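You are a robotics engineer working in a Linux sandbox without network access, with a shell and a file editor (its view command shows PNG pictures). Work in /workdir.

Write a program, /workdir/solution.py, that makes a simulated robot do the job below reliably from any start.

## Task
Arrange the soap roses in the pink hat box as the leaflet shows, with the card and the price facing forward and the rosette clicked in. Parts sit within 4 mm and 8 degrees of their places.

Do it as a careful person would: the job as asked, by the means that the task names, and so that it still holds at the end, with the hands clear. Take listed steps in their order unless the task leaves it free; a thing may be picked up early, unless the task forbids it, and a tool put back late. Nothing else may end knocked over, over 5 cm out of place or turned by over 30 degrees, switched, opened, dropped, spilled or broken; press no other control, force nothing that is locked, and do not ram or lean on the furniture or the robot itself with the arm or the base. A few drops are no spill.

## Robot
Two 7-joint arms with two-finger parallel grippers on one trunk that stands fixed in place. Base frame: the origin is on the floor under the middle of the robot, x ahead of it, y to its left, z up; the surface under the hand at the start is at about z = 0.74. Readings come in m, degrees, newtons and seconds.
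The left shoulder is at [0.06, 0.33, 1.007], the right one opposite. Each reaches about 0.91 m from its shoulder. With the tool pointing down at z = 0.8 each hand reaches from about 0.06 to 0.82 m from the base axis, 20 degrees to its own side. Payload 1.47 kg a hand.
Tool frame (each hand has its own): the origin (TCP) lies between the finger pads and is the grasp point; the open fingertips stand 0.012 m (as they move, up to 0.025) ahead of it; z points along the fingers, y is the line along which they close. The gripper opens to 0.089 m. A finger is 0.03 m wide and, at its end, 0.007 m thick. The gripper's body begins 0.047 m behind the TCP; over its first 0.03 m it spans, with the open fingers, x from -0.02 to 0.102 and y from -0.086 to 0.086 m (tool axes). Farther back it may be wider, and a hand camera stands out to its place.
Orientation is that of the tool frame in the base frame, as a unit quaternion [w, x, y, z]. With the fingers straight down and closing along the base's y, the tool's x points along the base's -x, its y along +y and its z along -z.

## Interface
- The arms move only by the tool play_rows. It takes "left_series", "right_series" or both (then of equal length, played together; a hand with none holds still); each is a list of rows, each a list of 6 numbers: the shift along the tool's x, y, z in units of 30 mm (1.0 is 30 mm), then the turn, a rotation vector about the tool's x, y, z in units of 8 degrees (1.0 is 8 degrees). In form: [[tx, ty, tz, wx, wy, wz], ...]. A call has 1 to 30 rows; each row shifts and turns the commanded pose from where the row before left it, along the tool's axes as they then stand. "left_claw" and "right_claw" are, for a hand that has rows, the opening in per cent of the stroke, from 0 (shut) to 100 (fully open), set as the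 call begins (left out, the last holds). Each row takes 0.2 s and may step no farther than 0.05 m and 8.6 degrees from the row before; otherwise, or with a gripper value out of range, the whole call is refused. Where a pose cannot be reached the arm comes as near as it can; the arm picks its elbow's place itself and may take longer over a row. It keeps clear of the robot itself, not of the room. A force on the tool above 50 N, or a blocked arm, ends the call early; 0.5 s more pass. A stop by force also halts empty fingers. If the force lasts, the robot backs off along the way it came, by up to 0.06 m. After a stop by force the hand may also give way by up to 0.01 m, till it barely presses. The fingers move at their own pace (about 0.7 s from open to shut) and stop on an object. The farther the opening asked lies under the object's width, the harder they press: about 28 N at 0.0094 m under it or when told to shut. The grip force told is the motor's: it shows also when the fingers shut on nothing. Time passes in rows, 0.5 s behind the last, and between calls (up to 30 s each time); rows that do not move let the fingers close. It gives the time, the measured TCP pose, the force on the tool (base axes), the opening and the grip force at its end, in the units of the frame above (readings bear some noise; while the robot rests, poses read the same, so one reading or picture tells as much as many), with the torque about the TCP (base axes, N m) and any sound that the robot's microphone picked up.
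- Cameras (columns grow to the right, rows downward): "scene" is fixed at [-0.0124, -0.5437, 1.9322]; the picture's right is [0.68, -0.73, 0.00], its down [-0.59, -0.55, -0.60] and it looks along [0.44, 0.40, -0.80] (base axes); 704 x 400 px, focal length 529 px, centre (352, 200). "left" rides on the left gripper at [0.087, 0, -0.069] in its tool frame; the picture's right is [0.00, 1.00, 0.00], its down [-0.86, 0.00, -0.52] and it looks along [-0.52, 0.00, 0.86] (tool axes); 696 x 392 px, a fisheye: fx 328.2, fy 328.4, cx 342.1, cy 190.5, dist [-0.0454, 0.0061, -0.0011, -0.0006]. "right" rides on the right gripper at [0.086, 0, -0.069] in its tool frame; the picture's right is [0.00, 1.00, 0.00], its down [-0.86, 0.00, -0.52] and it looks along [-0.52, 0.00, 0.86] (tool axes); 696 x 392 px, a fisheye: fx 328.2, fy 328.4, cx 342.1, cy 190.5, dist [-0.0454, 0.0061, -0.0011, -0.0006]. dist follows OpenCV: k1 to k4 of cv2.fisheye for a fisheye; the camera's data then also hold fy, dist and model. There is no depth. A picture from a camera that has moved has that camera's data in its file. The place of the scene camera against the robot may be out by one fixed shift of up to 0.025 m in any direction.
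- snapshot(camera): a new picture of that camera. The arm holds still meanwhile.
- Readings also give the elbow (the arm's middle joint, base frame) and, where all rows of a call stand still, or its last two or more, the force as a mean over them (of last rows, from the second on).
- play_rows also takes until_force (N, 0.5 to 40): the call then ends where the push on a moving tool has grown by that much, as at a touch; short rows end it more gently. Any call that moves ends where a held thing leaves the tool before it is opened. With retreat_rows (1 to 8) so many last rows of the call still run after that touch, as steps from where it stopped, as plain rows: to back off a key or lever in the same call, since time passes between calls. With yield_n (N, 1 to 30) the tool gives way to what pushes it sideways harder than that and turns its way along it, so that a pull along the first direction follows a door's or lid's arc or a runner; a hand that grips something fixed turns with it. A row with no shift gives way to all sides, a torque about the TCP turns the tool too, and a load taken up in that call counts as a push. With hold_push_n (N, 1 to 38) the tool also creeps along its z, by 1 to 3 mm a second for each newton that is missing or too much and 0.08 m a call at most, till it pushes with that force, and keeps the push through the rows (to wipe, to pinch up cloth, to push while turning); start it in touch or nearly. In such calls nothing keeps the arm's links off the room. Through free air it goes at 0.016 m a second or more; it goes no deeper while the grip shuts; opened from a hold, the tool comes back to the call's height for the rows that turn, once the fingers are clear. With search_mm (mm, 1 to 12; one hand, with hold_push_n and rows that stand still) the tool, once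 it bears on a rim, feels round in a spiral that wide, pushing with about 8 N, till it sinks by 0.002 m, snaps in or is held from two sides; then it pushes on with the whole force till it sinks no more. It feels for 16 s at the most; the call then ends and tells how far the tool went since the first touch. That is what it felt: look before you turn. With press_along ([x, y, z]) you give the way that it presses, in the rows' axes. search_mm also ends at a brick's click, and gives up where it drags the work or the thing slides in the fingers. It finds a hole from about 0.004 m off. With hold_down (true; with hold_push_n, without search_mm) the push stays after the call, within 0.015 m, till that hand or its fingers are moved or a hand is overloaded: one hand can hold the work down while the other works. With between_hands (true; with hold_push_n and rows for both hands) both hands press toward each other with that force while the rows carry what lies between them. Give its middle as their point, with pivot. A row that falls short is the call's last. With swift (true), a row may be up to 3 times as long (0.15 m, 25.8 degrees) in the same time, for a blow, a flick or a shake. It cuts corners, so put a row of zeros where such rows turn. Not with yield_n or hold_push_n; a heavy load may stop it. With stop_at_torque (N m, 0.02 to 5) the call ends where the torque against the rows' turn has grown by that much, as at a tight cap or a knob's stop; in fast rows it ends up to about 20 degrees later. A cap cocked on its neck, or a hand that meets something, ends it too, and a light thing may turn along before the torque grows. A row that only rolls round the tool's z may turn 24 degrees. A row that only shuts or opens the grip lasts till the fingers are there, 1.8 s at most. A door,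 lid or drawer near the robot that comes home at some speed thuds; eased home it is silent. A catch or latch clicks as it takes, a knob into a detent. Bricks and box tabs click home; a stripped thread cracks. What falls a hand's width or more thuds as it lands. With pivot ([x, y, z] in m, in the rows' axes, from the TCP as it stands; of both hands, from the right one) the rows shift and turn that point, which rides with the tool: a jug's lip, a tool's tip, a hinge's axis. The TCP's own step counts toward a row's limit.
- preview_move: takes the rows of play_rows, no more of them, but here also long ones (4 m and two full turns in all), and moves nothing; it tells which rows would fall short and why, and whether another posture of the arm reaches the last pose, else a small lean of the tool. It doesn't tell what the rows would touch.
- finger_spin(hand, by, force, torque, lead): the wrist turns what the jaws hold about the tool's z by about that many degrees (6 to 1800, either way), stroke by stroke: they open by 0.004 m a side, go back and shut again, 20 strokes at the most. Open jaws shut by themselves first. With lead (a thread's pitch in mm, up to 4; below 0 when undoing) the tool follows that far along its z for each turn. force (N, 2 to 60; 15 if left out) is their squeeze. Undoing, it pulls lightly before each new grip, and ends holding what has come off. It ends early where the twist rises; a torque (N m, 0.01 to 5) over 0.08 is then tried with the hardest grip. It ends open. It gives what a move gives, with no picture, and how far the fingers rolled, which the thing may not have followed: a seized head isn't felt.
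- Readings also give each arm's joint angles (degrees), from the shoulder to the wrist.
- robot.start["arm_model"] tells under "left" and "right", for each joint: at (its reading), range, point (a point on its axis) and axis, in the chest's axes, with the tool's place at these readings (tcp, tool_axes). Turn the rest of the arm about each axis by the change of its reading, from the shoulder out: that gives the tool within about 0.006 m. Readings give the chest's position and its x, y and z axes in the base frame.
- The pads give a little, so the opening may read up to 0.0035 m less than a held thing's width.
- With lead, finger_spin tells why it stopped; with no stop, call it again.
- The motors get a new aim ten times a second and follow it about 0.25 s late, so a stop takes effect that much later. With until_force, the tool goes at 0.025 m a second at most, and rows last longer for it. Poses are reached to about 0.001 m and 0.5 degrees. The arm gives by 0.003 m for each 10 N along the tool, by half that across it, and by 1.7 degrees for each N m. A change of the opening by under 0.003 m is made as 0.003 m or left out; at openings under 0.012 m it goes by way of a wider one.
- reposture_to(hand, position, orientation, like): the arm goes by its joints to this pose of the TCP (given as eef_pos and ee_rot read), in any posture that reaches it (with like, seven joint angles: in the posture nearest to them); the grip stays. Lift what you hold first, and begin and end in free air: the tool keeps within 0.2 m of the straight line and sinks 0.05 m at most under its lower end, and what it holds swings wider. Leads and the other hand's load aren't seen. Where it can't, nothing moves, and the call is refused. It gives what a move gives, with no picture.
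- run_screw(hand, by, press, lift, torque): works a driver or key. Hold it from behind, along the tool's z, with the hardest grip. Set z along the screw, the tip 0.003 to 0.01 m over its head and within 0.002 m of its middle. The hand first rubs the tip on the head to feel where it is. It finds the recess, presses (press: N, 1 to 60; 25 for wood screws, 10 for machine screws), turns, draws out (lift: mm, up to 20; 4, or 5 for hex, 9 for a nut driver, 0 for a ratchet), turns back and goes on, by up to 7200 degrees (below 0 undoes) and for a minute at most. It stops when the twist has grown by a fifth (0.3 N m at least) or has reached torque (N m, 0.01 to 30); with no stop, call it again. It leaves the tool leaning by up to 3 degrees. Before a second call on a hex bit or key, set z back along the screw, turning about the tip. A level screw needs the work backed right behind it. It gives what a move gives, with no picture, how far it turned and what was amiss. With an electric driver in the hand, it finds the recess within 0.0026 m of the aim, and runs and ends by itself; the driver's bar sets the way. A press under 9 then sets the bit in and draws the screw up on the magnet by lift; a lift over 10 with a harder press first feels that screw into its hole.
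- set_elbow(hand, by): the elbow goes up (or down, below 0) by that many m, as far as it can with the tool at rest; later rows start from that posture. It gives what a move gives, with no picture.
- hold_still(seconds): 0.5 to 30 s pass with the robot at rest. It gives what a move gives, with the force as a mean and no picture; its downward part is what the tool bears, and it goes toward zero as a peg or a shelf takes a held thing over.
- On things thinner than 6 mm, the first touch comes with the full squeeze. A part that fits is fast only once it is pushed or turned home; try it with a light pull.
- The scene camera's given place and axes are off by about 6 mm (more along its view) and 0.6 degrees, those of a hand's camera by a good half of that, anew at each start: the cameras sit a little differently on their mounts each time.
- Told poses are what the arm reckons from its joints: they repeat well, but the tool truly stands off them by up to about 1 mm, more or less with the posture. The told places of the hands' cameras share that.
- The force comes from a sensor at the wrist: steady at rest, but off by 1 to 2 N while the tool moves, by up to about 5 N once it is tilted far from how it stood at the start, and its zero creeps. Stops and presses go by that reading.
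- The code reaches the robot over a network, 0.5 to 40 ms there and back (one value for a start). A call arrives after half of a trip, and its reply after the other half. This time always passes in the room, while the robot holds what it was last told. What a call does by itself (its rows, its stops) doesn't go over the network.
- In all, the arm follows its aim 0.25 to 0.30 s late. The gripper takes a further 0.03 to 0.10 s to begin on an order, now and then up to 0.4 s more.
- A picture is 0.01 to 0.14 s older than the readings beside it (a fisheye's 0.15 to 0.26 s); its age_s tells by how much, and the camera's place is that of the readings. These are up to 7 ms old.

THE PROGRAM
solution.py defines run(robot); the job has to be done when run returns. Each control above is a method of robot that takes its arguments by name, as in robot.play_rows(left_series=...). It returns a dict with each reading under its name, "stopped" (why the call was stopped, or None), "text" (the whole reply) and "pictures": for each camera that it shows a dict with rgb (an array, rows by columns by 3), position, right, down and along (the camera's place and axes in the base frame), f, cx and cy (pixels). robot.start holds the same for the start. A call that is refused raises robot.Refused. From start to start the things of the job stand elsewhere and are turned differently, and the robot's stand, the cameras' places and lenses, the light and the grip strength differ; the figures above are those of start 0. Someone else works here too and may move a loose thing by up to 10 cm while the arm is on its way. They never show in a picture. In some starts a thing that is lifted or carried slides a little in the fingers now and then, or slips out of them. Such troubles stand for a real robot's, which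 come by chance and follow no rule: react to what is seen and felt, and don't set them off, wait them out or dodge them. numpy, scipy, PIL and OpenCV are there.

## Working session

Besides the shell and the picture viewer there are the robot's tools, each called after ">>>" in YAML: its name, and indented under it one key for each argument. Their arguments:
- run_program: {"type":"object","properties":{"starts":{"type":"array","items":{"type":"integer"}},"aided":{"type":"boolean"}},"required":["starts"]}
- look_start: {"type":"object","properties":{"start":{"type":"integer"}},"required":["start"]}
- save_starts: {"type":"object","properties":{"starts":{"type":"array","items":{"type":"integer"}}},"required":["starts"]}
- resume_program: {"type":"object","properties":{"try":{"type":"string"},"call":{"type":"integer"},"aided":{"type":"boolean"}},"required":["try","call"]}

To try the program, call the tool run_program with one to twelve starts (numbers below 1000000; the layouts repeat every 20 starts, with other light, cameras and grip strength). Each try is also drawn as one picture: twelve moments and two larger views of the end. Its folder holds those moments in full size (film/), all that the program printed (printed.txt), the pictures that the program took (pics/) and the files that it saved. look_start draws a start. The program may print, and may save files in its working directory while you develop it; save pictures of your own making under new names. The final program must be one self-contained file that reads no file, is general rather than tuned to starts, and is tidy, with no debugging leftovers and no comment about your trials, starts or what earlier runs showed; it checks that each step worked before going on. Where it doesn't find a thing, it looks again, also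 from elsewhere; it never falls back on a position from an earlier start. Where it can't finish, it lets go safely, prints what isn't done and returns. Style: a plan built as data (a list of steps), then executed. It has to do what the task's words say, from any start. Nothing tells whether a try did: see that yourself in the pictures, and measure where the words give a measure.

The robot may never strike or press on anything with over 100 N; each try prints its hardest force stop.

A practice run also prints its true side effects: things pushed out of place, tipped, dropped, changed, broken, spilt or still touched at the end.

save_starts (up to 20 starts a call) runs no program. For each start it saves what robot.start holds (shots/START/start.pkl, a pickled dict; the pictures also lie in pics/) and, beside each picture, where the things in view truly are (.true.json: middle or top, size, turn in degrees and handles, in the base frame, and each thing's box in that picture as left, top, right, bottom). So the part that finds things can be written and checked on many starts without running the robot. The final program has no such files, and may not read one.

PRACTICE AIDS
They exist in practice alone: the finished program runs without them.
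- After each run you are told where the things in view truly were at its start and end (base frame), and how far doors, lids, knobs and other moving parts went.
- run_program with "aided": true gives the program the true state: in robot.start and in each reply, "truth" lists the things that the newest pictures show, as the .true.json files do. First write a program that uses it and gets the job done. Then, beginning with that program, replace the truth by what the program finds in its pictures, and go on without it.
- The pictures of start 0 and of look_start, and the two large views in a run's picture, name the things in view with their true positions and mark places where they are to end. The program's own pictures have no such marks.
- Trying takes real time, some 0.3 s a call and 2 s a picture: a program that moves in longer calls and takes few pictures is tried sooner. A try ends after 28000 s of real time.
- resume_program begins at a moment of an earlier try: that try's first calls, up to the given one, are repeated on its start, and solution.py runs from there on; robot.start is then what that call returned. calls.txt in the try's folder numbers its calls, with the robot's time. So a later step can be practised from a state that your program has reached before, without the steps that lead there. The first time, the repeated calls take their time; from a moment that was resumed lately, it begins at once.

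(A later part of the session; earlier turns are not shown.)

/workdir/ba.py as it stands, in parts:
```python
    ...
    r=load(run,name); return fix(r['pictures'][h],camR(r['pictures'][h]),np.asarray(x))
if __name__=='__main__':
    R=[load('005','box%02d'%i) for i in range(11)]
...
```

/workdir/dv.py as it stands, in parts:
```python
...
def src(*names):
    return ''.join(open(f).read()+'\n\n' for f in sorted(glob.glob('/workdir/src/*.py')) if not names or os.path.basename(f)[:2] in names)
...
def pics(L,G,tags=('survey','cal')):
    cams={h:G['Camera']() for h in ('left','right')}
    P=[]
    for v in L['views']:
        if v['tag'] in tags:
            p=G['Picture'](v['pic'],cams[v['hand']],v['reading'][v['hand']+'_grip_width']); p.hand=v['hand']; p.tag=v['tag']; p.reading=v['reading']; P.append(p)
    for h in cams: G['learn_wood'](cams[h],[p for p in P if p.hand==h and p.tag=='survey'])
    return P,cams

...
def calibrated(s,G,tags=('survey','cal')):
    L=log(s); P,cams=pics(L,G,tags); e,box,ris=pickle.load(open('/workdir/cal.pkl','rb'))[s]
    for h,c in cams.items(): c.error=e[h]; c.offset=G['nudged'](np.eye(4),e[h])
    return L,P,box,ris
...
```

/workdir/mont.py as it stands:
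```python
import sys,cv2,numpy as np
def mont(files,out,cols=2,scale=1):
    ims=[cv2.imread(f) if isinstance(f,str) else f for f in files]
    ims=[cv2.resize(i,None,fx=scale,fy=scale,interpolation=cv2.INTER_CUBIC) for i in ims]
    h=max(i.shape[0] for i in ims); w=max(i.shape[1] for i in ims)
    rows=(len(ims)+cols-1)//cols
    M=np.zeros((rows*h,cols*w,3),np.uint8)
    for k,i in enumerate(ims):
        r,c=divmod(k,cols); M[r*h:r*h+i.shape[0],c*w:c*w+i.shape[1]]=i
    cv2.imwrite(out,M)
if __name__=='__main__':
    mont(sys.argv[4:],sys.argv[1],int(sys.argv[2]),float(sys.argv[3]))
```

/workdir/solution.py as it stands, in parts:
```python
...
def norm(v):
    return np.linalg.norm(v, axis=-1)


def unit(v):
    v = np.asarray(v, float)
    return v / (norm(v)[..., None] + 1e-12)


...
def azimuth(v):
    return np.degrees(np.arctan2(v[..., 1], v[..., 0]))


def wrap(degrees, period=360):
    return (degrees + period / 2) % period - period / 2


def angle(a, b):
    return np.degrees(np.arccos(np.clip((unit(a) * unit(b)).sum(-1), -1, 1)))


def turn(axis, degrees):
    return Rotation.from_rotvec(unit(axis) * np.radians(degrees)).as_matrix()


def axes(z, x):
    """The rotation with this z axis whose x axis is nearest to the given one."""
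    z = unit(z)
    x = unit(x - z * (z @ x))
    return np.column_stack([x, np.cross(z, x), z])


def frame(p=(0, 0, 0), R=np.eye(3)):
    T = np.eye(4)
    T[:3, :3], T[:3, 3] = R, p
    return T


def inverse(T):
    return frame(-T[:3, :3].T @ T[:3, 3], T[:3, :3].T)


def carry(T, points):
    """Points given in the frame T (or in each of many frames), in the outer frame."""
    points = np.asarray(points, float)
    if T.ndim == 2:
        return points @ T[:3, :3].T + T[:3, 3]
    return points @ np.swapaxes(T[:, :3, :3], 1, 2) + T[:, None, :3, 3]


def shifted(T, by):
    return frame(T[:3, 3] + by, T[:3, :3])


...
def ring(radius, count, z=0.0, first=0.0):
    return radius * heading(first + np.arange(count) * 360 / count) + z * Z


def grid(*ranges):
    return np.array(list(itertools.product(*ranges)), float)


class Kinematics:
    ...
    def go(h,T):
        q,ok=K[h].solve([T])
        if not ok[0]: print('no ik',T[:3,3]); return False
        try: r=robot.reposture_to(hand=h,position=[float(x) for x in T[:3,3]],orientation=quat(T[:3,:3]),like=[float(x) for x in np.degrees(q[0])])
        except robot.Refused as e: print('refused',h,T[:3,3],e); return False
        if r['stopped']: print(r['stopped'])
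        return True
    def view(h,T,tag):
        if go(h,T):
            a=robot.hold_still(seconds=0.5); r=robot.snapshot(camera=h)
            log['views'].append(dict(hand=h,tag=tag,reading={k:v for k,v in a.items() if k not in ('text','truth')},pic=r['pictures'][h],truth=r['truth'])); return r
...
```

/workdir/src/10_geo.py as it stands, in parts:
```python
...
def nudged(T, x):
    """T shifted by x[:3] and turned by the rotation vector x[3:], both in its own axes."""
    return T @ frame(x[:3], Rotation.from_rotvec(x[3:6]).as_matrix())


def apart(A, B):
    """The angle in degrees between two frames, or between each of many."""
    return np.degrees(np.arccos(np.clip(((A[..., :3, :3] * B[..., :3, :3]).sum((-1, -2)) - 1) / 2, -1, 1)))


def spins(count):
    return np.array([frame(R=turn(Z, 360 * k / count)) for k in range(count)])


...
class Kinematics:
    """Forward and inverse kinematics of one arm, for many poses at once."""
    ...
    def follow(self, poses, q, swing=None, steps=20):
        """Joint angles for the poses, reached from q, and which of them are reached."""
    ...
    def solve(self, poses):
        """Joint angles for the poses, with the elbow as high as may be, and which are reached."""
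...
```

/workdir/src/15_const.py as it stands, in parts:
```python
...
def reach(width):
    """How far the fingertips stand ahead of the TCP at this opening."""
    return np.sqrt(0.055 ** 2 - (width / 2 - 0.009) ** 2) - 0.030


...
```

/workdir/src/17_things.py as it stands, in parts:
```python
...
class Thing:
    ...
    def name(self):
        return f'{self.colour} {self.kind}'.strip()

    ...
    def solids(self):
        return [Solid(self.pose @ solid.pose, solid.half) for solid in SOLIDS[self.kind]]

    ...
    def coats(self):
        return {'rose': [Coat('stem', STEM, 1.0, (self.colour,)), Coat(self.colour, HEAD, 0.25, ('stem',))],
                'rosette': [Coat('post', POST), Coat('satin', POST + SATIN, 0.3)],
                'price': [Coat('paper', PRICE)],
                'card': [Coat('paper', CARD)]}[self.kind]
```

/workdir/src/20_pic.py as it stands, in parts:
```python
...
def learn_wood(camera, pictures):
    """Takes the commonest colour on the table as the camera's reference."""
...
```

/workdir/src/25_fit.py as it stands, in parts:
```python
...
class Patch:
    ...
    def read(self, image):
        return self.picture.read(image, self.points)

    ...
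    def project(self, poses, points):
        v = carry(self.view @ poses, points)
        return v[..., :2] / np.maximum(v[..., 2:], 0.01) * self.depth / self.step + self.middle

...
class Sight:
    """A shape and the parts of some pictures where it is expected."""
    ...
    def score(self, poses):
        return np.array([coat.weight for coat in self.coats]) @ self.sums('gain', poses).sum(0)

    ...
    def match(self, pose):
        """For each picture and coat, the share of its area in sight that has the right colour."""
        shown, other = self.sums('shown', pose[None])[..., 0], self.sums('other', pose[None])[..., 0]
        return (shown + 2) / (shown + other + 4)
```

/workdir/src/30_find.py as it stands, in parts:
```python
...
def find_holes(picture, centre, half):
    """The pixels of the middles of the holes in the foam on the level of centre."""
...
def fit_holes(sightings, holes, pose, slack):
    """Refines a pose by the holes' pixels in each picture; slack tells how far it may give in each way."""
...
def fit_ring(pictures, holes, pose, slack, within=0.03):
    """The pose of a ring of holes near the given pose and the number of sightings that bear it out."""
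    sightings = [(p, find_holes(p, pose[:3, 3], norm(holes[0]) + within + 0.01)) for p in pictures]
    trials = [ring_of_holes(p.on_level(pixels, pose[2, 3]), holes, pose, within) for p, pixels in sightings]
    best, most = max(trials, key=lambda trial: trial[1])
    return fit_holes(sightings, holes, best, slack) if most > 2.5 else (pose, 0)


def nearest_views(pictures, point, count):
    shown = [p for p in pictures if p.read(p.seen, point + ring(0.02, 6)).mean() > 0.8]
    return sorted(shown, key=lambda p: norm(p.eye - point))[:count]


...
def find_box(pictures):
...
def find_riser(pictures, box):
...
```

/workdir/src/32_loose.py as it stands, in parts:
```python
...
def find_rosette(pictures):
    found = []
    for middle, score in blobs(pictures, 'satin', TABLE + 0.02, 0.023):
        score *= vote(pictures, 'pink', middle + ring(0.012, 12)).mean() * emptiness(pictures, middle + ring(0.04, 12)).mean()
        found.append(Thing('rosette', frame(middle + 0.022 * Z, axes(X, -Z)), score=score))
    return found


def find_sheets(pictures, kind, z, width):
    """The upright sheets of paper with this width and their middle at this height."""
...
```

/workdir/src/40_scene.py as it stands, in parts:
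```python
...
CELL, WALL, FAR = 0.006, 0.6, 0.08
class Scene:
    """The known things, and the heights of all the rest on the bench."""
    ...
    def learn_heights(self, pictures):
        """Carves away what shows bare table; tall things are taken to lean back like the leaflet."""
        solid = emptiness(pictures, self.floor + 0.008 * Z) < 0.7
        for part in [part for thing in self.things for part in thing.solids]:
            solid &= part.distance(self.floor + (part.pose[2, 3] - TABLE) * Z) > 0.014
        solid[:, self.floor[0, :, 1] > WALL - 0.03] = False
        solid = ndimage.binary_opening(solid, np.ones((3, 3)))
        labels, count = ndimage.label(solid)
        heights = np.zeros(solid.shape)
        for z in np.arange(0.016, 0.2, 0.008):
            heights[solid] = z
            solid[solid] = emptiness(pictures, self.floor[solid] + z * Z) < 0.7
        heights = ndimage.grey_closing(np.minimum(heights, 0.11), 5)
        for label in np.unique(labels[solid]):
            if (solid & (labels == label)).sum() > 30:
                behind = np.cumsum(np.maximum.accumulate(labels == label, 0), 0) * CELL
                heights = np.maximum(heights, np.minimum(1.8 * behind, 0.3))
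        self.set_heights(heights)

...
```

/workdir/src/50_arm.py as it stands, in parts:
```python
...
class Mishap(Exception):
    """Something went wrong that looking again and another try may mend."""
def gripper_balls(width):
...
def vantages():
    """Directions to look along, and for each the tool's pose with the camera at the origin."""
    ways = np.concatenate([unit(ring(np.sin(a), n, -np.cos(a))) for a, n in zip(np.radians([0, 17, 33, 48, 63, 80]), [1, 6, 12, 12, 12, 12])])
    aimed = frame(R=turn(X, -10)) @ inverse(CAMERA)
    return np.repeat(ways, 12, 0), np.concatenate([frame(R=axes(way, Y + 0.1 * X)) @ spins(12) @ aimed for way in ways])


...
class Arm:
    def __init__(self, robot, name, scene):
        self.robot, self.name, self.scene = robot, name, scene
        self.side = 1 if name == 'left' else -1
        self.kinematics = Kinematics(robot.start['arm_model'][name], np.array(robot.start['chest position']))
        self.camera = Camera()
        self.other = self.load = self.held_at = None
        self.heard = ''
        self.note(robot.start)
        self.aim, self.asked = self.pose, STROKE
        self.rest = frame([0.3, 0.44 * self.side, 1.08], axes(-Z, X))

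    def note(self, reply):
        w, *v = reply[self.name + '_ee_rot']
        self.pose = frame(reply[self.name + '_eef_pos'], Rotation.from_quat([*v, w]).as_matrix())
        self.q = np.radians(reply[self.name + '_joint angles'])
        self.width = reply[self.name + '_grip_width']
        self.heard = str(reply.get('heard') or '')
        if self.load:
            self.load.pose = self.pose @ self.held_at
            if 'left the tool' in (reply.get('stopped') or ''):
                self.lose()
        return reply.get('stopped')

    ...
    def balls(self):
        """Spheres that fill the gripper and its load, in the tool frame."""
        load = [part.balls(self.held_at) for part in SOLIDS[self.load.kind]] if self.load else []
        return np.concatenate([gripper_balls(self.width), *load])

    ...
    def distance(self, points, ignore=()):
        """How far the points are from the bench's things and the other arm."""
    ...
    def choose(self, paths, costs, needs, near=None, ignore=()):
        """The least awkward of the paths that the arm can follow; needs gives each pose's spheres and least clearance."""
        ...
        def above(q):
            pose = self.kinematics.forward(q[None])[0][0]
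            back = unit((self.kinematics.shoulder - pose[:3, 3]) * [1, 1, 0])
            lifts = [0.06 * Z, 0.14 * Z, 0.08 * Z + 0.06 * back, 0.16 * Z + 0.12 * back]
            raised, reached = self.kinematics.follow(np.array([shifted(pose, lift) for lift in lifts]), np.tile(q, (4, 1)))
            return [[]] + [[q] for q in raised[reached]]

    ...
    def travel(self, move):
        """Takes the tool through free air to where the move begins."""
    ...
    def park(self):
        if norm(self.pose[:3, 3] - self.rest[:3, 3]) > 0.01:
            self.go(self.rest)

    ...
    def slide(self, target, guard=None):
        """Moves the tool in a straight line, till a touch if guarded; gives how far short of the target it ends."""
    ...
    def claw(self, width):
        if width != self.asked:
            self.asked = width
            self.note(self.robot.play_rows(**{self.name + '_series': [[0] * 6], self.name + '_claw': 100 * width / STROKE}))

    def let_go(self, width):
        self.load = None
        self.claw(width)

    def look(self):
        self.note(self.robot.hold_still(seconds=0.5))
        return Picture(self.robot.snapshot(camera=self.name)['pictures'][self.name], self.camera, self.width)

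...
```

```bash
cd /workdir && cat > src/60_grips.py <<'E'
# ---------------------------------------------------------------- grips and places

@dataclass
class Grip:
    """A way to hold a thing. The holds are tool poses in its frame; a roll turns them about its z axis."""
    holds: np.ndarray
    costs: np.ndarray
    rolls: np.ndarray
    opened: float
    shut: float
    feels: tuple
    loose: float


def grip(way, points, depths, flips, leans, rolls, **openings):
    """The fingers come this way and reach so deep beyond one of the points; later choices cost more."""
    holds, costs = [], []
    for (i, point), (j, depth), (k, flip), lean in itertools.product(enumerate(points), enumerate(depths), enumerate(flips), leans):
        holds.append(frame(point, way @ turn(Z, flip) @ turn(Y, lean)) @ frame((depth - reach(openings['shut'])) * Z))
        costs.append(0.4 * (i + j) + 0.1 * k + (lean / 22) ** 2)
    order = np.argsort(costs, kind='stable')
    return Grip(np.array(holds)[order], np.array(costs)[order], rolls, **openings)


BY_KEY = grip(axes(-Z, Y), [[0.0017, 0, 0.0025]], [0], [0, 180], [0, -15, 15], spins(5),
              opened=0.05, shut=0.0, feels=(0.028, 0.038), loose=0.05)
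BY_STEM = grip(axes(-X, Z), [0.021 * Z, 0.028 * Z], [0.009, 0.006, 0.0035], [0, 180], [0, -15, 15, -30, 30], spins(24),
               opened=0.024, shut=0.0, feels=(0.002, 0.009), loose=0.024)
BY_PIN = grip(axes(X, Z), [0.029 * Z], [0.0065], [0, 180], [0, -15, 15], spins(24)[[0, 1, -1]],
              opened=0.02, shut=0.0, feels=(0.002, 0.008), loose=0.02)

# The grips by which things are put in, and those by which they are picked up when they lie.
LAST_GRIPS = {
    'riser': grip(axes(-Z, X), [0.008 * Z], [0], [0], [0, -15, 15], spins(24),
                  opened=0.036, shut=0.009, feels=(0.0105, 0.019), loose=0.036),
    'rose': grip(np.eye(3), [-0.023 * Z], [0], [0], [0, -10, 10, -20, 20, -30, 30, -40, 40], spins(24),
                 opened=0.056, shut=0.033, feels=(0.036, 0.046), loose=0.048),
    'rosette': grip(np.eye(3), [[-0.007, 0, 0.002]], [0], [180, 0], [0, -10, 10], spins(1),
                    opened=0.022, shut=0.0, feels=(0.004, 0.012), loose=0.02),
    'price': grip(axes(Z, Y), [0.001 * Z], [0], [0, 180], [0, -15, 15], spins(1),
                  opened=0.016, shut=0.0, feels=(0.0006, 0.005), loose=0.012),
    'card': grip(axes(Z, Y), [-0.002 * Z], [0], [0, 180], [0, -15, 15, -30, 30], spins(1),
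                 opened=0.016, shut=0.0, feels=(0.0006, 0.005), loose=0.012),
}
FIRST_GRIPS = {'rose': BY_STEM, 'rosette': BY_PIN}


@dataclass
class Seating:
    """Heights over its seat at which a thing hovers, meets its opening, is surely in and is let go."""
    hover: float
    meets: float
    inside: float
    drop: float
    turns: int


SEATINGS = {
    'riser': Seating(0.06, 0.010, 0.013, 0.006, 5),
    'rose': Seating(0.10, 0.024, 0.017, 0.011, 24),
    'rosette': Seating(0.07, 0.019, 0.011, 0.006, 1),
    'price': Seating(0.07, 0.018, 0.008, 0.001, 1),
    'card': Seating(0.10, 0.037, 0.020, -0.012, 1),
}


@dataclass(eq=False)
class Place:
    """Where a thing belongs, in the frame of the box or of the riser."""
    kind: str
    base: str
    pose: np.ndarray
    colour: str = ''


def standing(point):
    return frame(point, axes(-Z, X))
E
cat > src/70_job.py <<'E'
# ---------------------------------------------------------------- the job

SURVEY = [(0.37, 0.40), (0.58, 0.46), (0.77, 0.40), (0.75, 0.13), (0.57, 0.18), (0.37, 0.12)]
FINDERS = {
    'rose': find_roses,
    'rosette': lambda pictures, colour: find_rosette(pictures),
    'card': lambda pictures, colour: find_sheets(pictures, 'card', TABLE + 0.105, 0.056),
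    'price': lambda pictures, colour: find_sheets(pictures, 'price', TABLE + 0.065, 0.042),
}
# How far a found thing may be off, along and about its own axes.
SLACK = {
    'rose': [0.004, 0.004, 0.004, 0.1, 0.1, 0],
    'rosette': [0.004, 0.004, 0.004, 0.2, 0.2, 0.2],
    'card': [0.003, 0.003, 0.003, 0.04, 0.04, 0.08],
    'price': [0.003, 0.003, 0.003, 0.04, 0.04, 0.08],
}


@dataclass
class Transfer:
    thing: Thing
    picker: Arm
    placer: Arm
    hold: int
    move: Move
    cost: float


class Job:
    def __init__(self, robot, places):
        self.scene, self.places = Scene(), places
        self.arms = left, right = Arm(robot, 'left', self.scene), Arm(robot, 'right', self.scene)
        left.other, right.other = right, left
        self.box = None

    def thing(self, kind):
        return next((thing for thing in self.scene.things if thing.kind == kind), None)

    def filling(self, place):
        return next((thing for thing in self.scene.things if thing.place is place), None)

    def seat_of(self, place):
        return self.thing(place.base).pose @ place.pose

    def nearest_arm(self, point):
        return self.arms[0 if point[1] > 0 else 1]

    # ---- looking

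    def survey(self):
        pictures = []
        for arm in self.arms:
            arm.claw(0.0)
            arm.other.park()
            own = []
            for x, y in SURVEY:
                arm.go(frame([x, y * arm.side, 1.09], axes(-Z, -Y)) @ inverse(CAMERA))
                own.append(arm.look())
            if arm.camera.wood is None:
                learn_wood(arm.camera, own)
            pictures += own
        if self.box is None:
            pose = find_box(pictures)
            if pose is None:
                raise Mishap('the box is not in sight')
            for arm in self.arms[::-1]:
                self.calibrate(arm, pose)
            self.box = Thing('box', find_box(pictures))
            self.scene.things = [self.box]
        self.take_stock(pictures)
        self.scene.learn_heights(pictures)

    def calibrate(self, arm, box):
        """Shows the box's holes to the hand's camera from sides and turns that differ as much as may be."""
        arm.other.park()
        ways, tools = vantages()
        tools = shifted(tools, box[:3, 3] - 0.23 * ways)[ways[:, 2] < -0.8]
        costs, pictures = np.zeros(len(tools)), []
        for _ in range(5):
            move = arm.choose(tools[:, None], costs, [(arm.balls(), 0.02)])
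            arm.travel(move)
            pictures.append(arm.look())
            costs += 6 * np.exp(-(apart(tools, arm.pose) / 50) ** 2)
        if calibrate(arm.camera, pictures, box) > 1:
            raise Mishap('the box moved while the cameras were set')

    def take_stock(self, pictures):
        """Lists the loose things that are still needed."""
        things = self.scene.things = [thing for thing in self.scene.things if thing.place or thing is self.box]
        if not self.thing('riser') and (pose := find_riser(pictures, self.box.pose)) is not None:
            things.append(Thing('riser', pose))
        needed = [(place.kind, place.colour) for place in self.places if not self.filling(place) and place.kind != 'riser']
        found = [thing for kind, colour in dict.fromkeys(needed) for thing in FINDERS[kind](pictures, colour)]
        for thing in sorted(found, key=lambda thing: -thing.score):
            middle = thing.solids[0].pose[:3, 3]
            taken = any(other.solids[0].distance(np.r_[middle[:2], other.solids[0].pose[2, 3]]) < 0.012 for other in things)
            if (thing.kind, thing.colour) in needed and not taken and thing.score > 0.2:
                needed.remove((thing.kind, thing.colour))
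                things.append(thing)
        if rosette := self.thing('rosette'):
            if not rosette.place:
                self.orient(rosette, nearest_views(pictures, rosette.at, 4))

    def orient(self, rosette, pictures):
        """Finds the way that the pin of the lying rosette points."""
        middle = carry(rosette.pose, 0.024 * X)
        sight = Sight(rosette.coats, pictures, rosette.pose, step=0.0008)
        starts = [frame(middle, axes(way, -Z)) @ frame(-0.024 * X) for way in ring(1, 8)]
        poses = np.array([sight.fit(pose, [0.003] * 3 + [0.3] * 3, shifted(pose, middle - pose[:3, 3]), 12) for pose in starts])
        rosette.pose = poses[sight.score(poses).argmax()]

    def locate(self, thing, pictures):
        """Measures a thing that is about where it was thought to be."""
        if thing.kind == 'riser':
            pose, count = fit_ring(pictures, INNER_HOLES, thing.pose, [0.01, 0.01, 0.005, 0.05, 0.05, 0.2])
            found = count >= 6
        else:
            sight = Sight(thing.coats, pictures, thing.pose)
            pose = sight.fit(thing.pose, SLACK[thing.kind])
            found = sight.match(pose).mean(0).min() > 0.45
        if not found:
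            raise Mishap(f'the {thing.name} is not where it was seen')
        thing.pose = pose

    def align(self, pictures):
        """Corrects the place of the box and all in it by its open holes."""
        holes = OUTER_HOLES
        if self.thing('riser') and self.thing('riser').place:
            holes = np.r_[holes, carry(inverse(self.box.pose) @ self.thing('riser').pose, INNER_HOLES)]
        sightings = [(picture, find_holes(picture, self.box.at + 0.014 * Z, 0.11)) for picture in pictures]
        pose, count = fit_holes(sightings, holes, self.box.pose, np.array([0.002, 0.002, 0.0005, 0, 0, 0.01]))
        self.move_box(pose)
        return count

    def move_box(self, pose):
        change = pose @ inverse(self.box.pose)
        for thing in self.scene.things:
            if thing.place or thing is self.box:
                thing.pose = change @ thing.pose

    # ---- planning

    def plan_take(self, arm, thing, grip, hold=None, held=False):
        """The best way in to the thing and up again: hover, near, grip, lifted."""
        chosen = slice(None) if hold is None else [hold]
        tools = (thing.pose @ grip.rolls[:, None] @ grip.holds[chosen]).reshape(-1, 4, 4)
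        costs = np.tile(grip.costs[chosen], len(grip.rolls)) + (0 if held else (angle(tools[:, :3, 2], -Z) / 35) ** 2)
        paths = np.stack([tools @ frame(-0.055 * Z), tools @ frame(-0.025 * Z), tools, shifted(tools, (0 if held else 0.05) * Z)], 1)
        spheres = gripper_balls(grip.opened)
        return arm.choose(paths, costs, [(spheres, 0.008), (spheres, 0.0005), (spheres, 0.0005), (spheres, -0.01)])

    def plan_put(self, arm, place, hold):
        """The best way down to the place for a thing with this hold: hover, let go."""
        seating = SEATINGS[place.kind]
        tools = self.seat_of(place) @ spins(seating.turns) @ hold
        paths = np.stack([shifted(tools, seating.hover * Z), shifted(tools, max(seating.drop, 0) * Z)], 1)
        spheres = gripper_balls(LAST_GRIPS[place.kind].loose)
        return arm.choose(paths, np.zeros(len(tools)), [(spheres, 0.012), (spheres, -0.001)])

    def plan_transfer(self, place, things):
        """Which thing goes to the place, by which hands and with which hold."""
        grip, puts, best = LAST_GRIPS[place.kind], {}, None
        for thing in things:
            for picker in sorted(self.arms, key=lambda arm: arm is not self.nearest_arm(thing.at)):
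                placer = picker if thing.upright else picker.other
                take = None if thing.upright else self.plan_take(picker, thing, FIRST_GRIPS[thing.kind])
                for k in range(len(grip.holds) if thing.upright or take else 0):
                    if best and best.cost < grip.costs[k] + 0.5:
                        break
                    if (placer, k) not in puts:
                        puts[placer, k] = self.plan_put(placer, place, grip.holds[k])
                    put = puts[placer, k]
                    if put and thing.upright:
                        take = self.plan_take(picker, thing, grip, k)
                    if put and take:
                        cost = take.cost + put.cost + (0 if thing.upright else grip.costs[k])
                        if best is None or cost < best.cost:
                            best = Transfer(thing, picker, placer, k, take, cost)
            if best and best.cost < 4:
                break
        return best

    # ---- picking up

    def side_views(self, arm, thing, move, count):
        """Pictures from beside the line of sight that the hand will have when it hovers over the thing."""
        hover = move.poses[0]
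        sight = unit(thing.at - carry(hover, CAMERA[:3, 3]))
        wishes = [sight + side * 0.8 * hover[:3, 1] for side in (1, -1)]
        return [arm.view(thing.at, some, move, [thing]) for some in ([wishes] if count == 1 else [wishes[:1], wishes[1:]])]

    def close_on(self, arm, thing, grip, hold, move, pictures, held=False):
        """Hovers over the thing, measures it, goes in and shuts the fingers."""
        arm.travel(move)
        arm.claw(grip.opened)
        self.locate(thing, pictures + [arm.look()])
        move = self.plan_take(arm, thing, grip, hold, held)
        if move is None:
            raise Mishap(f'there is no room to grip the {thing.name}')
        arm.travel(move)
        if arm.slide(move.poses[2], guard=4) > 0.003 and arm.slide(move.poses[2], guard=4) > 0.003:
            arm.slide(move.poses[0])
            raise Mishap(f'the fingers met something at the {thing.name}')
        arm.claw(grip.shut)
        if not grip.feels[0] < arm.width < grip.feels[1]:
            arm.claw(grip.opened)
            arm.slide(move.poses[0])
            raise Mishap(f'the fingers missed the {thing.name}')
        arm.hold(thing)
        return move

    def fetch(self, place):
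        """Gets a thing for the place into a hand that can put it in."""
        things = [thing for thing in self.scene.things if (thing.kind, thing.colour) == (place.kind, place.colour) and not thing.place]
        if not things:
            raise Mishap('it is not in sight')
        plan = self.plan_transfer(place, sorted(things, key=lambda thing: (not thing.upright, norm(thing.at - self.box.at))))
        if plan is None:
            raise Mishap('no hand can bring it there')
        arm, thing = plan.picker, plan.thing
        grip, hold = (LAST_GRIPS[thing.kind], plan.hold) if thing.upright else (FIRST_GRIPS[thing.kind], None)
        arm.other.park()
        pictures = self.side_views(arm, thing, plan.move, 1 if thing.kind == 'rose' else 2)
        if thing.kind == 'rosette' and not thing.upright:
            self.orient(thing, pictures)
            plan.move = self.plan_take(arm, thing, grip) or plan.move
        arm.slide(self.close_on(arm, thing, grip, hold, plan.move, pictures).poses[3])
        if plan.placer is not arm:
            self.hand_over(arm, plan.hold)
        return plan.placer

    def hand_over(self, giver, hold):
        """The giver holds the thing out aslant, and the other hand takes it from above."""
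        thing, taker = giver.load, giver.other
        grip, held = LAST_GRIPS[thing.kind], inverse(giver.held_at)
        options = grid([0.37, 0.45], [0.1, 0.22, -0.02], [0.94, 1.0], [50, 70], [0, -30, 30], [0, -30, 30])
        poses = np.array([frame([x, y * giver.side, z], axes(turn(Z, swing) @ turn(X, slope * giver.side) @ -Z, -Z)
                                @ turn(Z, roll - azimuth(held[:3, 2]))) for x, y, z, slope, swing, roll in options])
        costs = np.abs(options - options[0]) @ [4, 4, 6, 0.01, 0.015, 0.015]
        costs += 2 * (norm((poses[:, :3, 3] - self.box.at)[:, :2]) < BOX_RADIUS + 0.05)
        paths = np.stack([poses @ held, poses @ held @ frame(-0.06 * Z)], 1)
        for _ in range(4):
            offer = giver.choose(paths, costs, [(giver.balls(), 0.03), (giver.balls(), 0.015)])
            if offer is None:
                break
            giver.travel(offer)
            if move := self.plan_take(taker, thing, grip, hold, held=True):
                self.close_on(taker, thing, grip, hold, move, self.side_views(taker, thing, move, 1), held=True)
                giver.let_go(FIRST_GRIPS[thing.kind].loose)
                giver.slide(offer.poses[1])
                giver.park()
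                return
            costs += 3 * np.exp(-(apart(poses, thing.pose) / 25) ** 2)
        raise Mishap(f'the hands cannot pass the {thing.name}')

    # ---- putting in

    def check_load(self, arm, picture):
        """Measures how the thing sits in the fingers; it may have swung about the line between the pads."""
        thing = arm.load
        if thing.kind == 'rose':
            sight = Sight(thing.coats, [picture], thing.pose)
            thing.pose = sight.fit(thing.pose, [0.0007, 0.001, 0.0007, 0.02, 0.05, 0], arm.pose @ frame(0.018 * Z))
            arm.hold(thing)

    def seat(self, arm, place):
        """Lowers the held thing into its place and lets go."""
        thing, seating = arm.load, SEATINGS[place.kind]
        move = self.plan_put(arm, place, inverse(arm.held_at))
        if move is None:
            raise Mishap(f'there is no room to put the {thing.name} in')
        arm.travel(move)
        picture = arm.look()
        self.align([picture])
        self.check_load(arm, picture)
        tool = self.seat_of(place) @ spins(seating.turns)[move.option] @ inverse(arm.held_at)
        for offset in np.r_[[0 * Z], ring(0.002, 6)]:
            arm.slide(shifted(tool, offset + (seating.meets + 0.006) * Z), guard=5)
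            arm.slide(shifted(tool, offset + seating.drop * Z), guard=3.5)
            if arm.pose[2, 3] - tool[2, 3] < seating.inside:
                break
        else:
            arm.slide(move.poses[0])
            raise Mishap(f'the {thing.name} does not go in')
        arm.let_go(LAST_GRIPS[thing.kind].loose)
        arm.slide(shifted(arm.aim, 0.06 * Z))
        thing.pose, thing.place = self.seat_of(place), place
        return thing

    def click_in(self, arm, rosette):
        """Presses the rosette's post down with the shut fingertips till it snaps."""
        tips = rosette.pose @ frame([-0.002, 0, -0.005]) @ spins(2) @ frame(-reach(0) * Z)
        move = arm.choose(np.stack([shifted(tips, 0.04 * Z), tips], 1), np.zeros(2), [(gripper_balls(0), -1)] * 2)
        arm.claw(0.0)
        arm.travel(move)
        for force in (8, 14, 22, 30, 38):
            arm.slide(shifted(move.poses[1], -0.012 * Z), guard=force)
            if snapped := 'snap' in arm.heard:
                break
        arm.slide(move.poses[0])
        if not snapped:
            raise Mishap('the rosette does not click in')

    def put(self, place):
        arm = self.fetch(place)
        thing = self.seat(arm, place)
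        if thing.kind == 'rosette':
            self.click_in(arm, thing)
        if thing.kind == 'riser':
            self.locate(thing, [arm.view(thing.at, [-Z + 0.4 * side * Y]) for side in (1, -1)])

    def face_box(self):
        """Turns the box by its key if its front does not face the robot."""
        swing = wrap(180 - azimuth(self.box.pose[:3, 0]))
        if abs(swing) < 40:
            return
        raise Mishap('todo')

    def recover(self):
        for arm in self.arms:
            if arm.load:
                arm.let_go(0.06)
        self.survey()

    def finish(self):
        for arm in self.arms:
            arm.park()
E
cat > src/90_plan.py <<'E'
# ---------------------------------------------------------------- the plan

@dataclass
class Step:
    name: str
    action: object
    place: Place = None


def far_first(holes):
    return sorted(enumerate(holes), key=lambda hole: hole[1][0])


PLAN = [
    Step('look over the bench', Job.survey),
    Step('turn the box to the front', Job.face_box),
    Step('riser on the key', Job.put, Place('riser', 'box', frame(RISER_HEIGHT * Z))),
    Step('rosette in its socket', Job.put, Place('rosette', 'box', standing(SOCKET + 0.006 * Z))),
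    Step('price in its pocket', Job.put, Place('price', 'box', standing(POCKET + 0.036 * Z))),
    *[Step(f'{colour} rose in outer hole {k}', Job.put, Place('rose', 'box', standing(hole + 0.017 * Z), colour))
      for k, hole in far_first(OUTER_HOLES) for colour in [('pink', 'cream')[k % 2]]],
    *[Step(f'red rose in inner hole {k}', Job.put, Place('rose', 'riser', standing(hole + 0.017 * Z), 'red'))
      for k, hole in far_first(INNER_HOLES)],
    Step('card in the tube', Job.put, Place('card', 'riser', standing(0.086 * Z))),
    Step('hands clear', Job.finish),
]


def run(robot):
    job = Job(robot, [step.place for step in PLAN if step.place])
    for step in PLAN:
        for attempt in range(2):
            try:
                if attempt:
                    job.recover()
                step.action(job, *[step.place] if step.place else [])
                break
            except Mishap as mishap:
                print(f'{step.name}: {mishap}')
        else:
            print('not done:', step.name)
            return
E
cat > dev/hooks.py <<'E'

# ================= dev hooks
import time, pickle, traceback, builtins
np.set_printoptions(precision=4,suppress=True,linewidth=220)
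DEV=dict(n=0,calls=0,t=0,t0=time.time(),truth=[],rt=0.0,job=None,pics=[],first=0)
_log=open('log.txt','w')
def say(*a):
    builtins.print('[%d %.0fs %.0fr]'%(DEV['calls'],DEV['t'],time.time()-DEV['t0']),*a,file=_log,flush=True)
def print(*a):
    say('!!',*a); builtins.print(DEV['calls'],*a)
class Spy:
    def __init__(s,r): s.r=r; s.start=r.start; s.Refused=r.Refused
    def __getattr__(s,k):
        def f(**a):
            t0=time.time()
            try: r=getattr(s.r,k)(**a)
            except s.Refused as e: say('REFUSED',k,str(e)[:300]); raise
            finally: DEV['calls']+=1; DEV['rt']+=time.time()-t0
            DEV['t']=r.get('t',DEV['t'])
            if r.get('truth'): DEV['truth']=r['truth']
            if r.get('stopped') or r.get('heard'): say('  stop:',k,r.get('stopped'),r.get('heard'),r.get('left_wrist_force'),r.get('right_wrist_force'))
            return r
        return f
def _wrap(cls,name,after=None,before=None):
    f=getattr(cls,name)
    def g(s,*a,**k):
        if before: before(s,*a,**k)
        r=f(s,*a,**k)
        if after: after(s,r,*a,**k)
        return r
    setattr(cls,name,g)
def _overlay(S,pose):
    out=[]
    for p in S.patches:
        im=np.ascontiguousarray(p.picture.read(p.picture.rgb,p.points)[:,:,::-1]); g=np.clip(p.gain[0]*127+128,0,255).astype(np.uint8); two=[]
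        for im in (np.clip(im*1.3,0,255).astype(np.uint8),cv2.cvtColor(g,cv2.COLOR_GRAY2BGR)):
            for coat,col in list(zip(S.coats,((255,255,0),(0,255,255),(255,0,0))))[::-1]:
                for b in coat.bodies: cv2.polylines(im,[cv2.convexHull(np.round(p.project(pose[None],b)[0]*16).astype(np.int32))],True,col,1,cv2.LINE_AA,4)
            two.append(im)
        out.append(np.vstack(two))
    return np.hstack(out)
def _fit(s,r,pose,slack,about=None,rounds=22):
    if rounds<20: return
    d=inverse(pose)@r; DEV['n']+=1; name='fit_%04d_%d.jpg'%(DEV['calls'],DEV['n'])
    say('  fit',name,s.coats[-1].colour,'at',r[:3,3],'moved',(d[:3,3]*1000).round(1),np.degrees(Rotation.from_matrix(d[:3,:3]).as_rotvec()).round(1),'match',s.match(r).T.round(2).tolist())
    cv2.imwrite(name,_overlay(s,r))
    if DEV.get('keep'): pickle.dump(dict(pics=[_pic(p.picture) for p in s.patches],pose=r,start=pose,colours=[c.colour for c in s.coats]),open(name[:-4]+'.pkl','wb'))
def _pic(p):
    q=object.__new__(Picture); d={k:v for k,v in p.__dict__.items() if k in ('opening','told','focal','centre','lens','size')}
    return dict(d,png=cv2.imencode('.png',p.rgb)[1],offset=p.camera.offset,wood=p.camera.wood)
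_wrap(Sight,'fit',_fit)
def _slide(s,r,target,guard=None):
    if r>0.0015 or guard: say('  slide',s.name,guard,'to',target[:3,3],'short %.1f'%(r*1000),'ang %.1f'%apart(s.pose,target))
_wrap(Arm,'slide',_slide)
_wrap(Arm,'claw',lambda s,r,w: abs(s.width-w)>.0006 and say('  claw',s.name,w,s.width))
def _swing(s,r,goal,pose=None):
    if np.abs(s.q-goal).max()>.15: say('  swing off',np.degrees(s.q-goal).round())
_wrap(Arm,'swing',_swing)
_wrap(Job,'plan_transfer',lambda s,r,place,things: say('PLAN',place.kind,place.colour,place.pose[:2,3],r and (r.thing.at,'up' if r.thing.upright else 'lying',r.picker.name,r.placer.name,r.hold,round(r.cost,1))))
def _al0(s,*a,**k): DEV['box']=s.box.pose.copy()
_wrap(Job,'align',lambda s,r,*a,**k: say('  align',r,(s.box.at-DEV['box'][:3,3])*1000,'%.2f'%wrap(azimuth(s.box.pose[:3,0])-azimuth(DEV['box'][:3,0]))),_al0)
_wrap(Job,'take_stock',lambda s,r,*a,**k: say('STOCK',*['\n   %s %s %.2f %s'%(t.name,t.at.round(3),t.score,'^'*bool(t.upright)) for t in s.scene.things if not t.place]))
_cal=calibrate
def calibrate(*a):
    r=_cal(*a); say('CAL %.2f'%r,a[0].offset[:3,3]*1000); return r
_run=run
def run(robot):
    try: _run(Spy(robot))
    except Exception: print(traceback.format_exc())
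    print('end: sim %.0f s, real %.0f s, of it robot %.0f s'%(DEV['t'],time.time()-DEV['t0'],DEV['rt']))
E
cat > mk.py <<'E'
import sys
from dv import src
s=src().rstrip()+'\n'
if 'final' not in sys.argv:
    s+=open('dev/hooks.py').read()
    for f in sys.argv[1:]: s+='\n'+(open(f).read() if f.endswith('.py') else f)+'\n'
open('solution.py','w').write(s); compile(s,'solution.py','exec'); print(len(s.splitlines()),'lines')
E
python mk.py "DEV['keep']=1"; df -h . | tail -1
```

```text
1593 lines
/dev/vda        252G  2.3G   79G   3% /
```

>>> run_program:
  starts: [40]

```text
start 40: the program ran to its end; ended at 135 s after 111 calls; force stops 0; side effects: none; picture: runs/015_start40/film.png
truly, at the start (base frame, m): pink hat box middle [0.616, 0.036, 0.781], turned -81.0 degrees; green foam riser middle [0.38, -0.041, 0.769], turned 19.0 degrees; pink soap rose middle [0.456, -0.395, 0.759], turned -27.0 degrees; cream soap rose middle [0.332, 0.179, 0.759], turned -52.0 degrees; pink soap rose middle [0.784, 0.373, 0.759], turned 36.0 degrees; cream soap rose middle [0.393, 0.387, 0.759], turned 89.0 degrees; pink soap rose middle [0.496, 0.207, 0.789], turned -91.0 degrees; cream soap rose middle [0.582, 0.447, 0.759], turned -171.0 degrees; pink soap rose middle [0.7, 0.337, 0.789], turned -91.0 degrees; cream soap rose middle [0.628, 0.203, 0.789], turned -91.0 degrees; pink soap rose middle [0.321, -0.188, 0.759], turned 44.0 degrees; cream soap rose middle [0.407, 0.305, 0.756], turned 159.0 degrees; red soap rose middle [0.564, 0.273, 0.789], turned -91.0 degrees; red soap rose middle [0.564, 0.339, 0.789], turned -91.0 degrees; red soap rose middle [0.563, 0.205, 0.789], turned -91.0 degrees; red soap rose middle [0.683, 0.446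, 0.759], turned 169.0 degrees
truly, at the end (base frame, m): pink hat box middle [0.616, 0.036, 0.781], turned -81.0 degrees; green foam riser middle [0.38, -0.041, 0.769], turned 19.0 degrees; pink soap rose middle [0.456, -0.395, 0.759], turned -27.0 degrees; cream soap rose middle [0.332, 0.179, 0.759], turned -52.0 degrees; pink soap rose middle [0.784, 0.373, 0.759], turned 36.0 degrees; cream soap rose middle [0.393, 0.387, 0.759], turned 89.0 degrees; pink soap rose middle [0.496, 0.207, 0.789], turned -91.0 degrees; cream soap rose middle [0.582, 0.447, 0.759], turned -171.0 degrees; pink soap rose middle [0.7, 0.337, 0.789], turned -91.0 degrees; cream soap rose middle [0.628, 0.203, 0.789], turned -91.0 degrees; pink soap rose middle [0.321, -0.188, 0.759], turned 44.0 degrees; cream soap rose middle [0.407, 0.305, 0.756], turned 159.0 degrees; red soap rose middle [0.564, 0.273, 0.789], turned -91.0 degrees; red soap rose middle [0.564, 0.339, 0.789], turned -91.0 degrees; red soap rose middle [0.563, 0.205, 0.789], turned -91.0 degrees; red soap rose middle [0.683, 0.446, 0.759], turned 169.0 degrees
73 riser on the key: no hand can bring it there
111 riser on the key: no hand can bring it there
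111 not done: riser on the key
111 end: sim 135 s, real 160 s, of it robot 147 s
```

```bash
cd /workdir && wc -l src/* && cat runs/015_start40/log.txt | grep -v "^   " ; sed -n 1,30p runs/015_start40/calls.txt | cut -c1-150; grep -A20 STOCK runs/015_start40/log.txt | head -21
```

```text
  163 src/10_geo.py
   33 src/15_const.py
  106 src/17_things.py
  125 src/20_pic.py
   95 src/25_fit.py
  169 src/30_find.py
   72 src/32_loose.py
   45 src/40_scene.py
  245 src/50_arm.py
   77 src/60_grips.py
  327 src/70_job.py
   42 src/90_plan.py
 1499 total
[56 68s 74r] CAL 0.29 [0.6169 2.5528 4.1261]
[73 91s 100r] CAL 0.20 [-0.9383 -1.7871 -0.781 ]
[73 91s 105r] STOCK 
[73 91s 106r] PLAN riser  [0. 0.] None
[73 91s 106r] !! riser on the key: no hand can bring it there
[111 135s 159r] STOCK 
[111 135s 160r] PLAN riser  [0. 0.] None
[111 135s 160r] !! riser on the key: no hand can bring it there
[111 135s 160r] !! not done: riser on the key
[111 135s 160r] !! end: sim 135 s, real 160 s, of it robot 147 s
1 1.6 s play_rows
2 4.6 s reposture_to
3 6.1 s reposture_to
4 9.2 s reposture_to
5 10.2 s hold_still
6 10.2 s snapshot
7 12.2 s reposture_to
8 13.2 s hold_still
9 13.2 s snapshot
10 14.9 s reposture_to
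11 16.0 s hold_still
12 16.0 s snapshot
13 17.6 s reposture_to
14 18.7 s hold_still
15 18.7 s snapshot
16 20.5 s reposture_to
17 21.5 s hold_still
18 21.5 s snapshot
19 22.9 s reposture_to
20 23.9 s hold_still
21 24.0 s snapshot
22 25.4 s play_rows
23 28.0 s reposture_to
24 29.5 s reposture_to
25 30.5 s hold_still
26 30.6 s snapshot
27 32.6 s reposture_to
28 33.7 s hold_still
29 33.7 s snapshot
30 35.2 s reposture_to
[73 91s 105r] STOCK 
   box [0.621 0.036 0.808] 0.00  
   riser [ 0.379 -0.041  0.767] 0.00 ^ 
   pink rose [ 0.322 -0.19   0.759] 0.99  
   red rose [0.683 0.448 0.759] 0.98  
   cream rose [0.581 0.449 0.759] 0.97  
   cream rose [0.326 0.174 0.759] 0.97  
   pink rose [0.498 0.208 0.789] 0.96 ^ 
   pink rose [0.698 0.34  0.789] 0.95 ^ 
   red rose [0.562 0.34  0.789] 0.95 ^ 
   pink rose [0.783 0.374 0.759] 0.94  
   red rose [0.562 0.272 0.789] 0.94 ^ 
   cream rose [0.394 0.387 0.759] 0.92  
   pink rose [ 0.454 -0.399  0.759] 0.91  
   cream rose [0.626 0.2   0.789] 0.90 ^ 
   rosette [ 0.675 -0.379  0.778] 0.89  
   red rose [0.562 0.204 0.789] 0.88 ^ 
   red rose [ 0.734 -0.354  0.759] 0.83  
   cream rose [0.404 0.299 0.759] 0.83  
   price [ 0.57  -0.28   0.805] 0.43 ^ 
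   card [ 0.635 -0.28   0.845] 0.42 ^
```

```bash
cd /workdir && python - <<'E'
s=open('src/40_scene.py').read()
s=s.replace("""        solid[:, self.floor[0, :, 1] > WALL - 0.03] = False
""","""        solid &= (self.floor[..., 0] > 0.25) & (self.floor[..., 1] < WALL - 0.03)
""")
open('src/40_scene.py','w').write(s)
E
cat > fake.py <<'E'
"""Offline kinematic dry run of the planner on logged surveys."""
from dv import *
import sys,time,traceback
exec(src())
class Fake:
    class Refused(Exception): pass
    def __init__(s,start):
        s.start=start; s.st={k:v for k,v in start.items() if k.startswith(('left_','right_'))}; s.n=0; s.swings=0
        s.K={h:Kinematics(start['arm_model'][h],np.array(start['chest position'])) for h in ('left','right')}
    def T(s,h):
        w,*v=s.st[h+'_ee_rot']; return frame(s.st[h+'_eef_pos'],Rotation.from_quat([*v,w]).as_matrix())
    def put(s,h,T,q):
        x,y,z,w=Rotation.from_matrix(T[:3,:3]).as_quat(); s.st.update({h+'_eef_pos':T[:3,3],h+'_ee_rot':[w,x,y,z],h+'_joint angles':np.degrees(q)})
    def reply(s): s.n+=1; return dict(s.st,stopped=None,heard='snap')
    def reposture_to(s,hand,position,orientation,like):
        w,*v=orientation; s.put(hand,frame(position,Rotation.from_quat([*v,w]).as_matrix()),np.radians(like)); s.swings+=1; return s.reply()
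    def hold_still(s,seconds): return s.reply()
    def play_rows(s,**a):
        for h in ('left','right'):
            if h+'_series' in a:
                T=s.T(h); q=np.radians(s.st[h+'_joint angles']); assert len(a[h+'_series'])<=30
                for r in np.array(a[h+'_series'],float):
                    T=nudged(T,np.r_[r[:3]*.03,np.radians(r[3:]*8)]); qq,ok=s.K[h].follow(T[None],q[None],steps=8); q=qq[0]
                if not ok[0]: print('   row falls short',h,T[:3,3],np.degrees(q).round())
                s.put(h,T,q)
                if h+'_claw' in a:
                    w=a[h+'_claw']/100*STROKE; s.st[h+'_grip_width']=s.felt if s.felt and w<s.felt else w
        return s.reply()
    felt=0
def setup(s):
    L,P,box,ris=calibrated(s,globals(),('survey',))
    robot=Fake(L['start']); job=Job(robot,[st.place for st in PLAN if st.place])
    job.box=Thing('box',box); job.scene.things=[job.box]; job.take_stock(P); job.scene.learn_heights(P)
    return robot,job,P
def dry(s,verbose=False):
    robot,job,P=setup(s); t0=time.time()
    Arm.look=lambda self:(robot.reply(),robot.reply())
    job.locate=job.orient=job.align=job.check_load=job.verify=job.track_box=lambda *a,**k:5
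    co=job.close_on
    def close_on(arm,thing,grip,*a,**k):
        robot.felt=np.mean(grip.feels)
        try: return co(arm,thing,grip,*a,**k)
        finally: robot.felt=0
    job.close_on=close_on
    pt=job.plan_transfer; out=[]
    def plan_transfer(place,things):
        r=pt(place,things)
        out.append('NONE' if r is None else '%s%s%d:%.1f'%(r.picker.name[0],r.placer.name[0],r.hold,r.cost)); return r
    job.plan_transfer=plan_transfer
    job.finish()
    if abs(wrap(180-azimuth(job.box.pose[:3,0])))>40 and 'turn' not in sys.argv: job.move_box(frame(job.box.at,turn(Z,180)))
    for st in PLAN[1:]:
        try: st.action(job,*[st.place] if st.place else [])
        except Mishap as e:
            print('  ',s,st.name,e,[ (t.at.round(2),t.pose[:3,2].round(1)) for t in job.scene.things if st.place and not t.place and (t.kind,t.colour)==(st.place.kind,st.place.colour)][:2])
            for arm in job.arms:
                if arm.load: job.scene.things.remove(arm.load); arm.load=None
                robot.put(arm.name,arm.rest,arm.kinematics.solve(arm.rest)[0][0]); arm.note(robot.reply()); arm.aim=arm.pose
    print(s,' '.join(out),'calls',robot.n,'swings',robot.swings,'%.0fs'%(time.time()-t0),flush=True)
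    return job
if __name__=='__main__':
    for s in map(int,filter(str.isdigit,sys.argv[1:])): dry(s)
E
OMP_NUM_THREADS=1 timeout 500 python fake.py 20 21
```

```text
   20 rosette in its socket no hand can bring it there [(array([ 0.67, -0.38,  0.77]), array([ 0.7,  0.6, -0.4]))]
   20 red rose in inner hole 0 no hand can bring it there [(array([0.68, 0.45, 0.76]), array([-0.2, -1. ,  0. ]))]
20 rr0:0.4 NONE rr0:0.7 ll2:0.7 ll0:0.3 ll2:0.5 rl0:0.9 lr2:2.8 lr2:0.8 lr0:0.4 lr0:0.4 lr0:0.7 lr0:2.4 rr2:0.6 rr4:1.4 ll3:2.9 rl0:0.4 NONE rr3:1.3 calls 463 swings 120 18s
   21 rosette in its socket no hand can bring it there [(array([ 0.4 , -0.09,  0.78]), array([ 0.5, -0.8, -0.3]))]
   21 pink rose in outer hole 0 no hand can bring it there [(array([ 0.76, -0.35,  0.76]), array([-0.7, -0.7,  0. ]))]
   21 red rose in inner hole 0 no hand can bring it there [(array([0.49, 0.47, 0.76]), array([-0.8, -0.6,  0. ]))]
21 rr0:0.4 NONE rr0:0.6 ll2:0.7 ll0:0.3 ll2:1.1 rl0:1.1 rl0:0.5 rl0:1.2 lr0:0.3 lr0:1.8 lr0:0.3 NONE ll0:0.4 ll0:0.1 ll0:0.4 rl0:0.4 NONE rr0:1.0 calls 425 swings 104 17s
```

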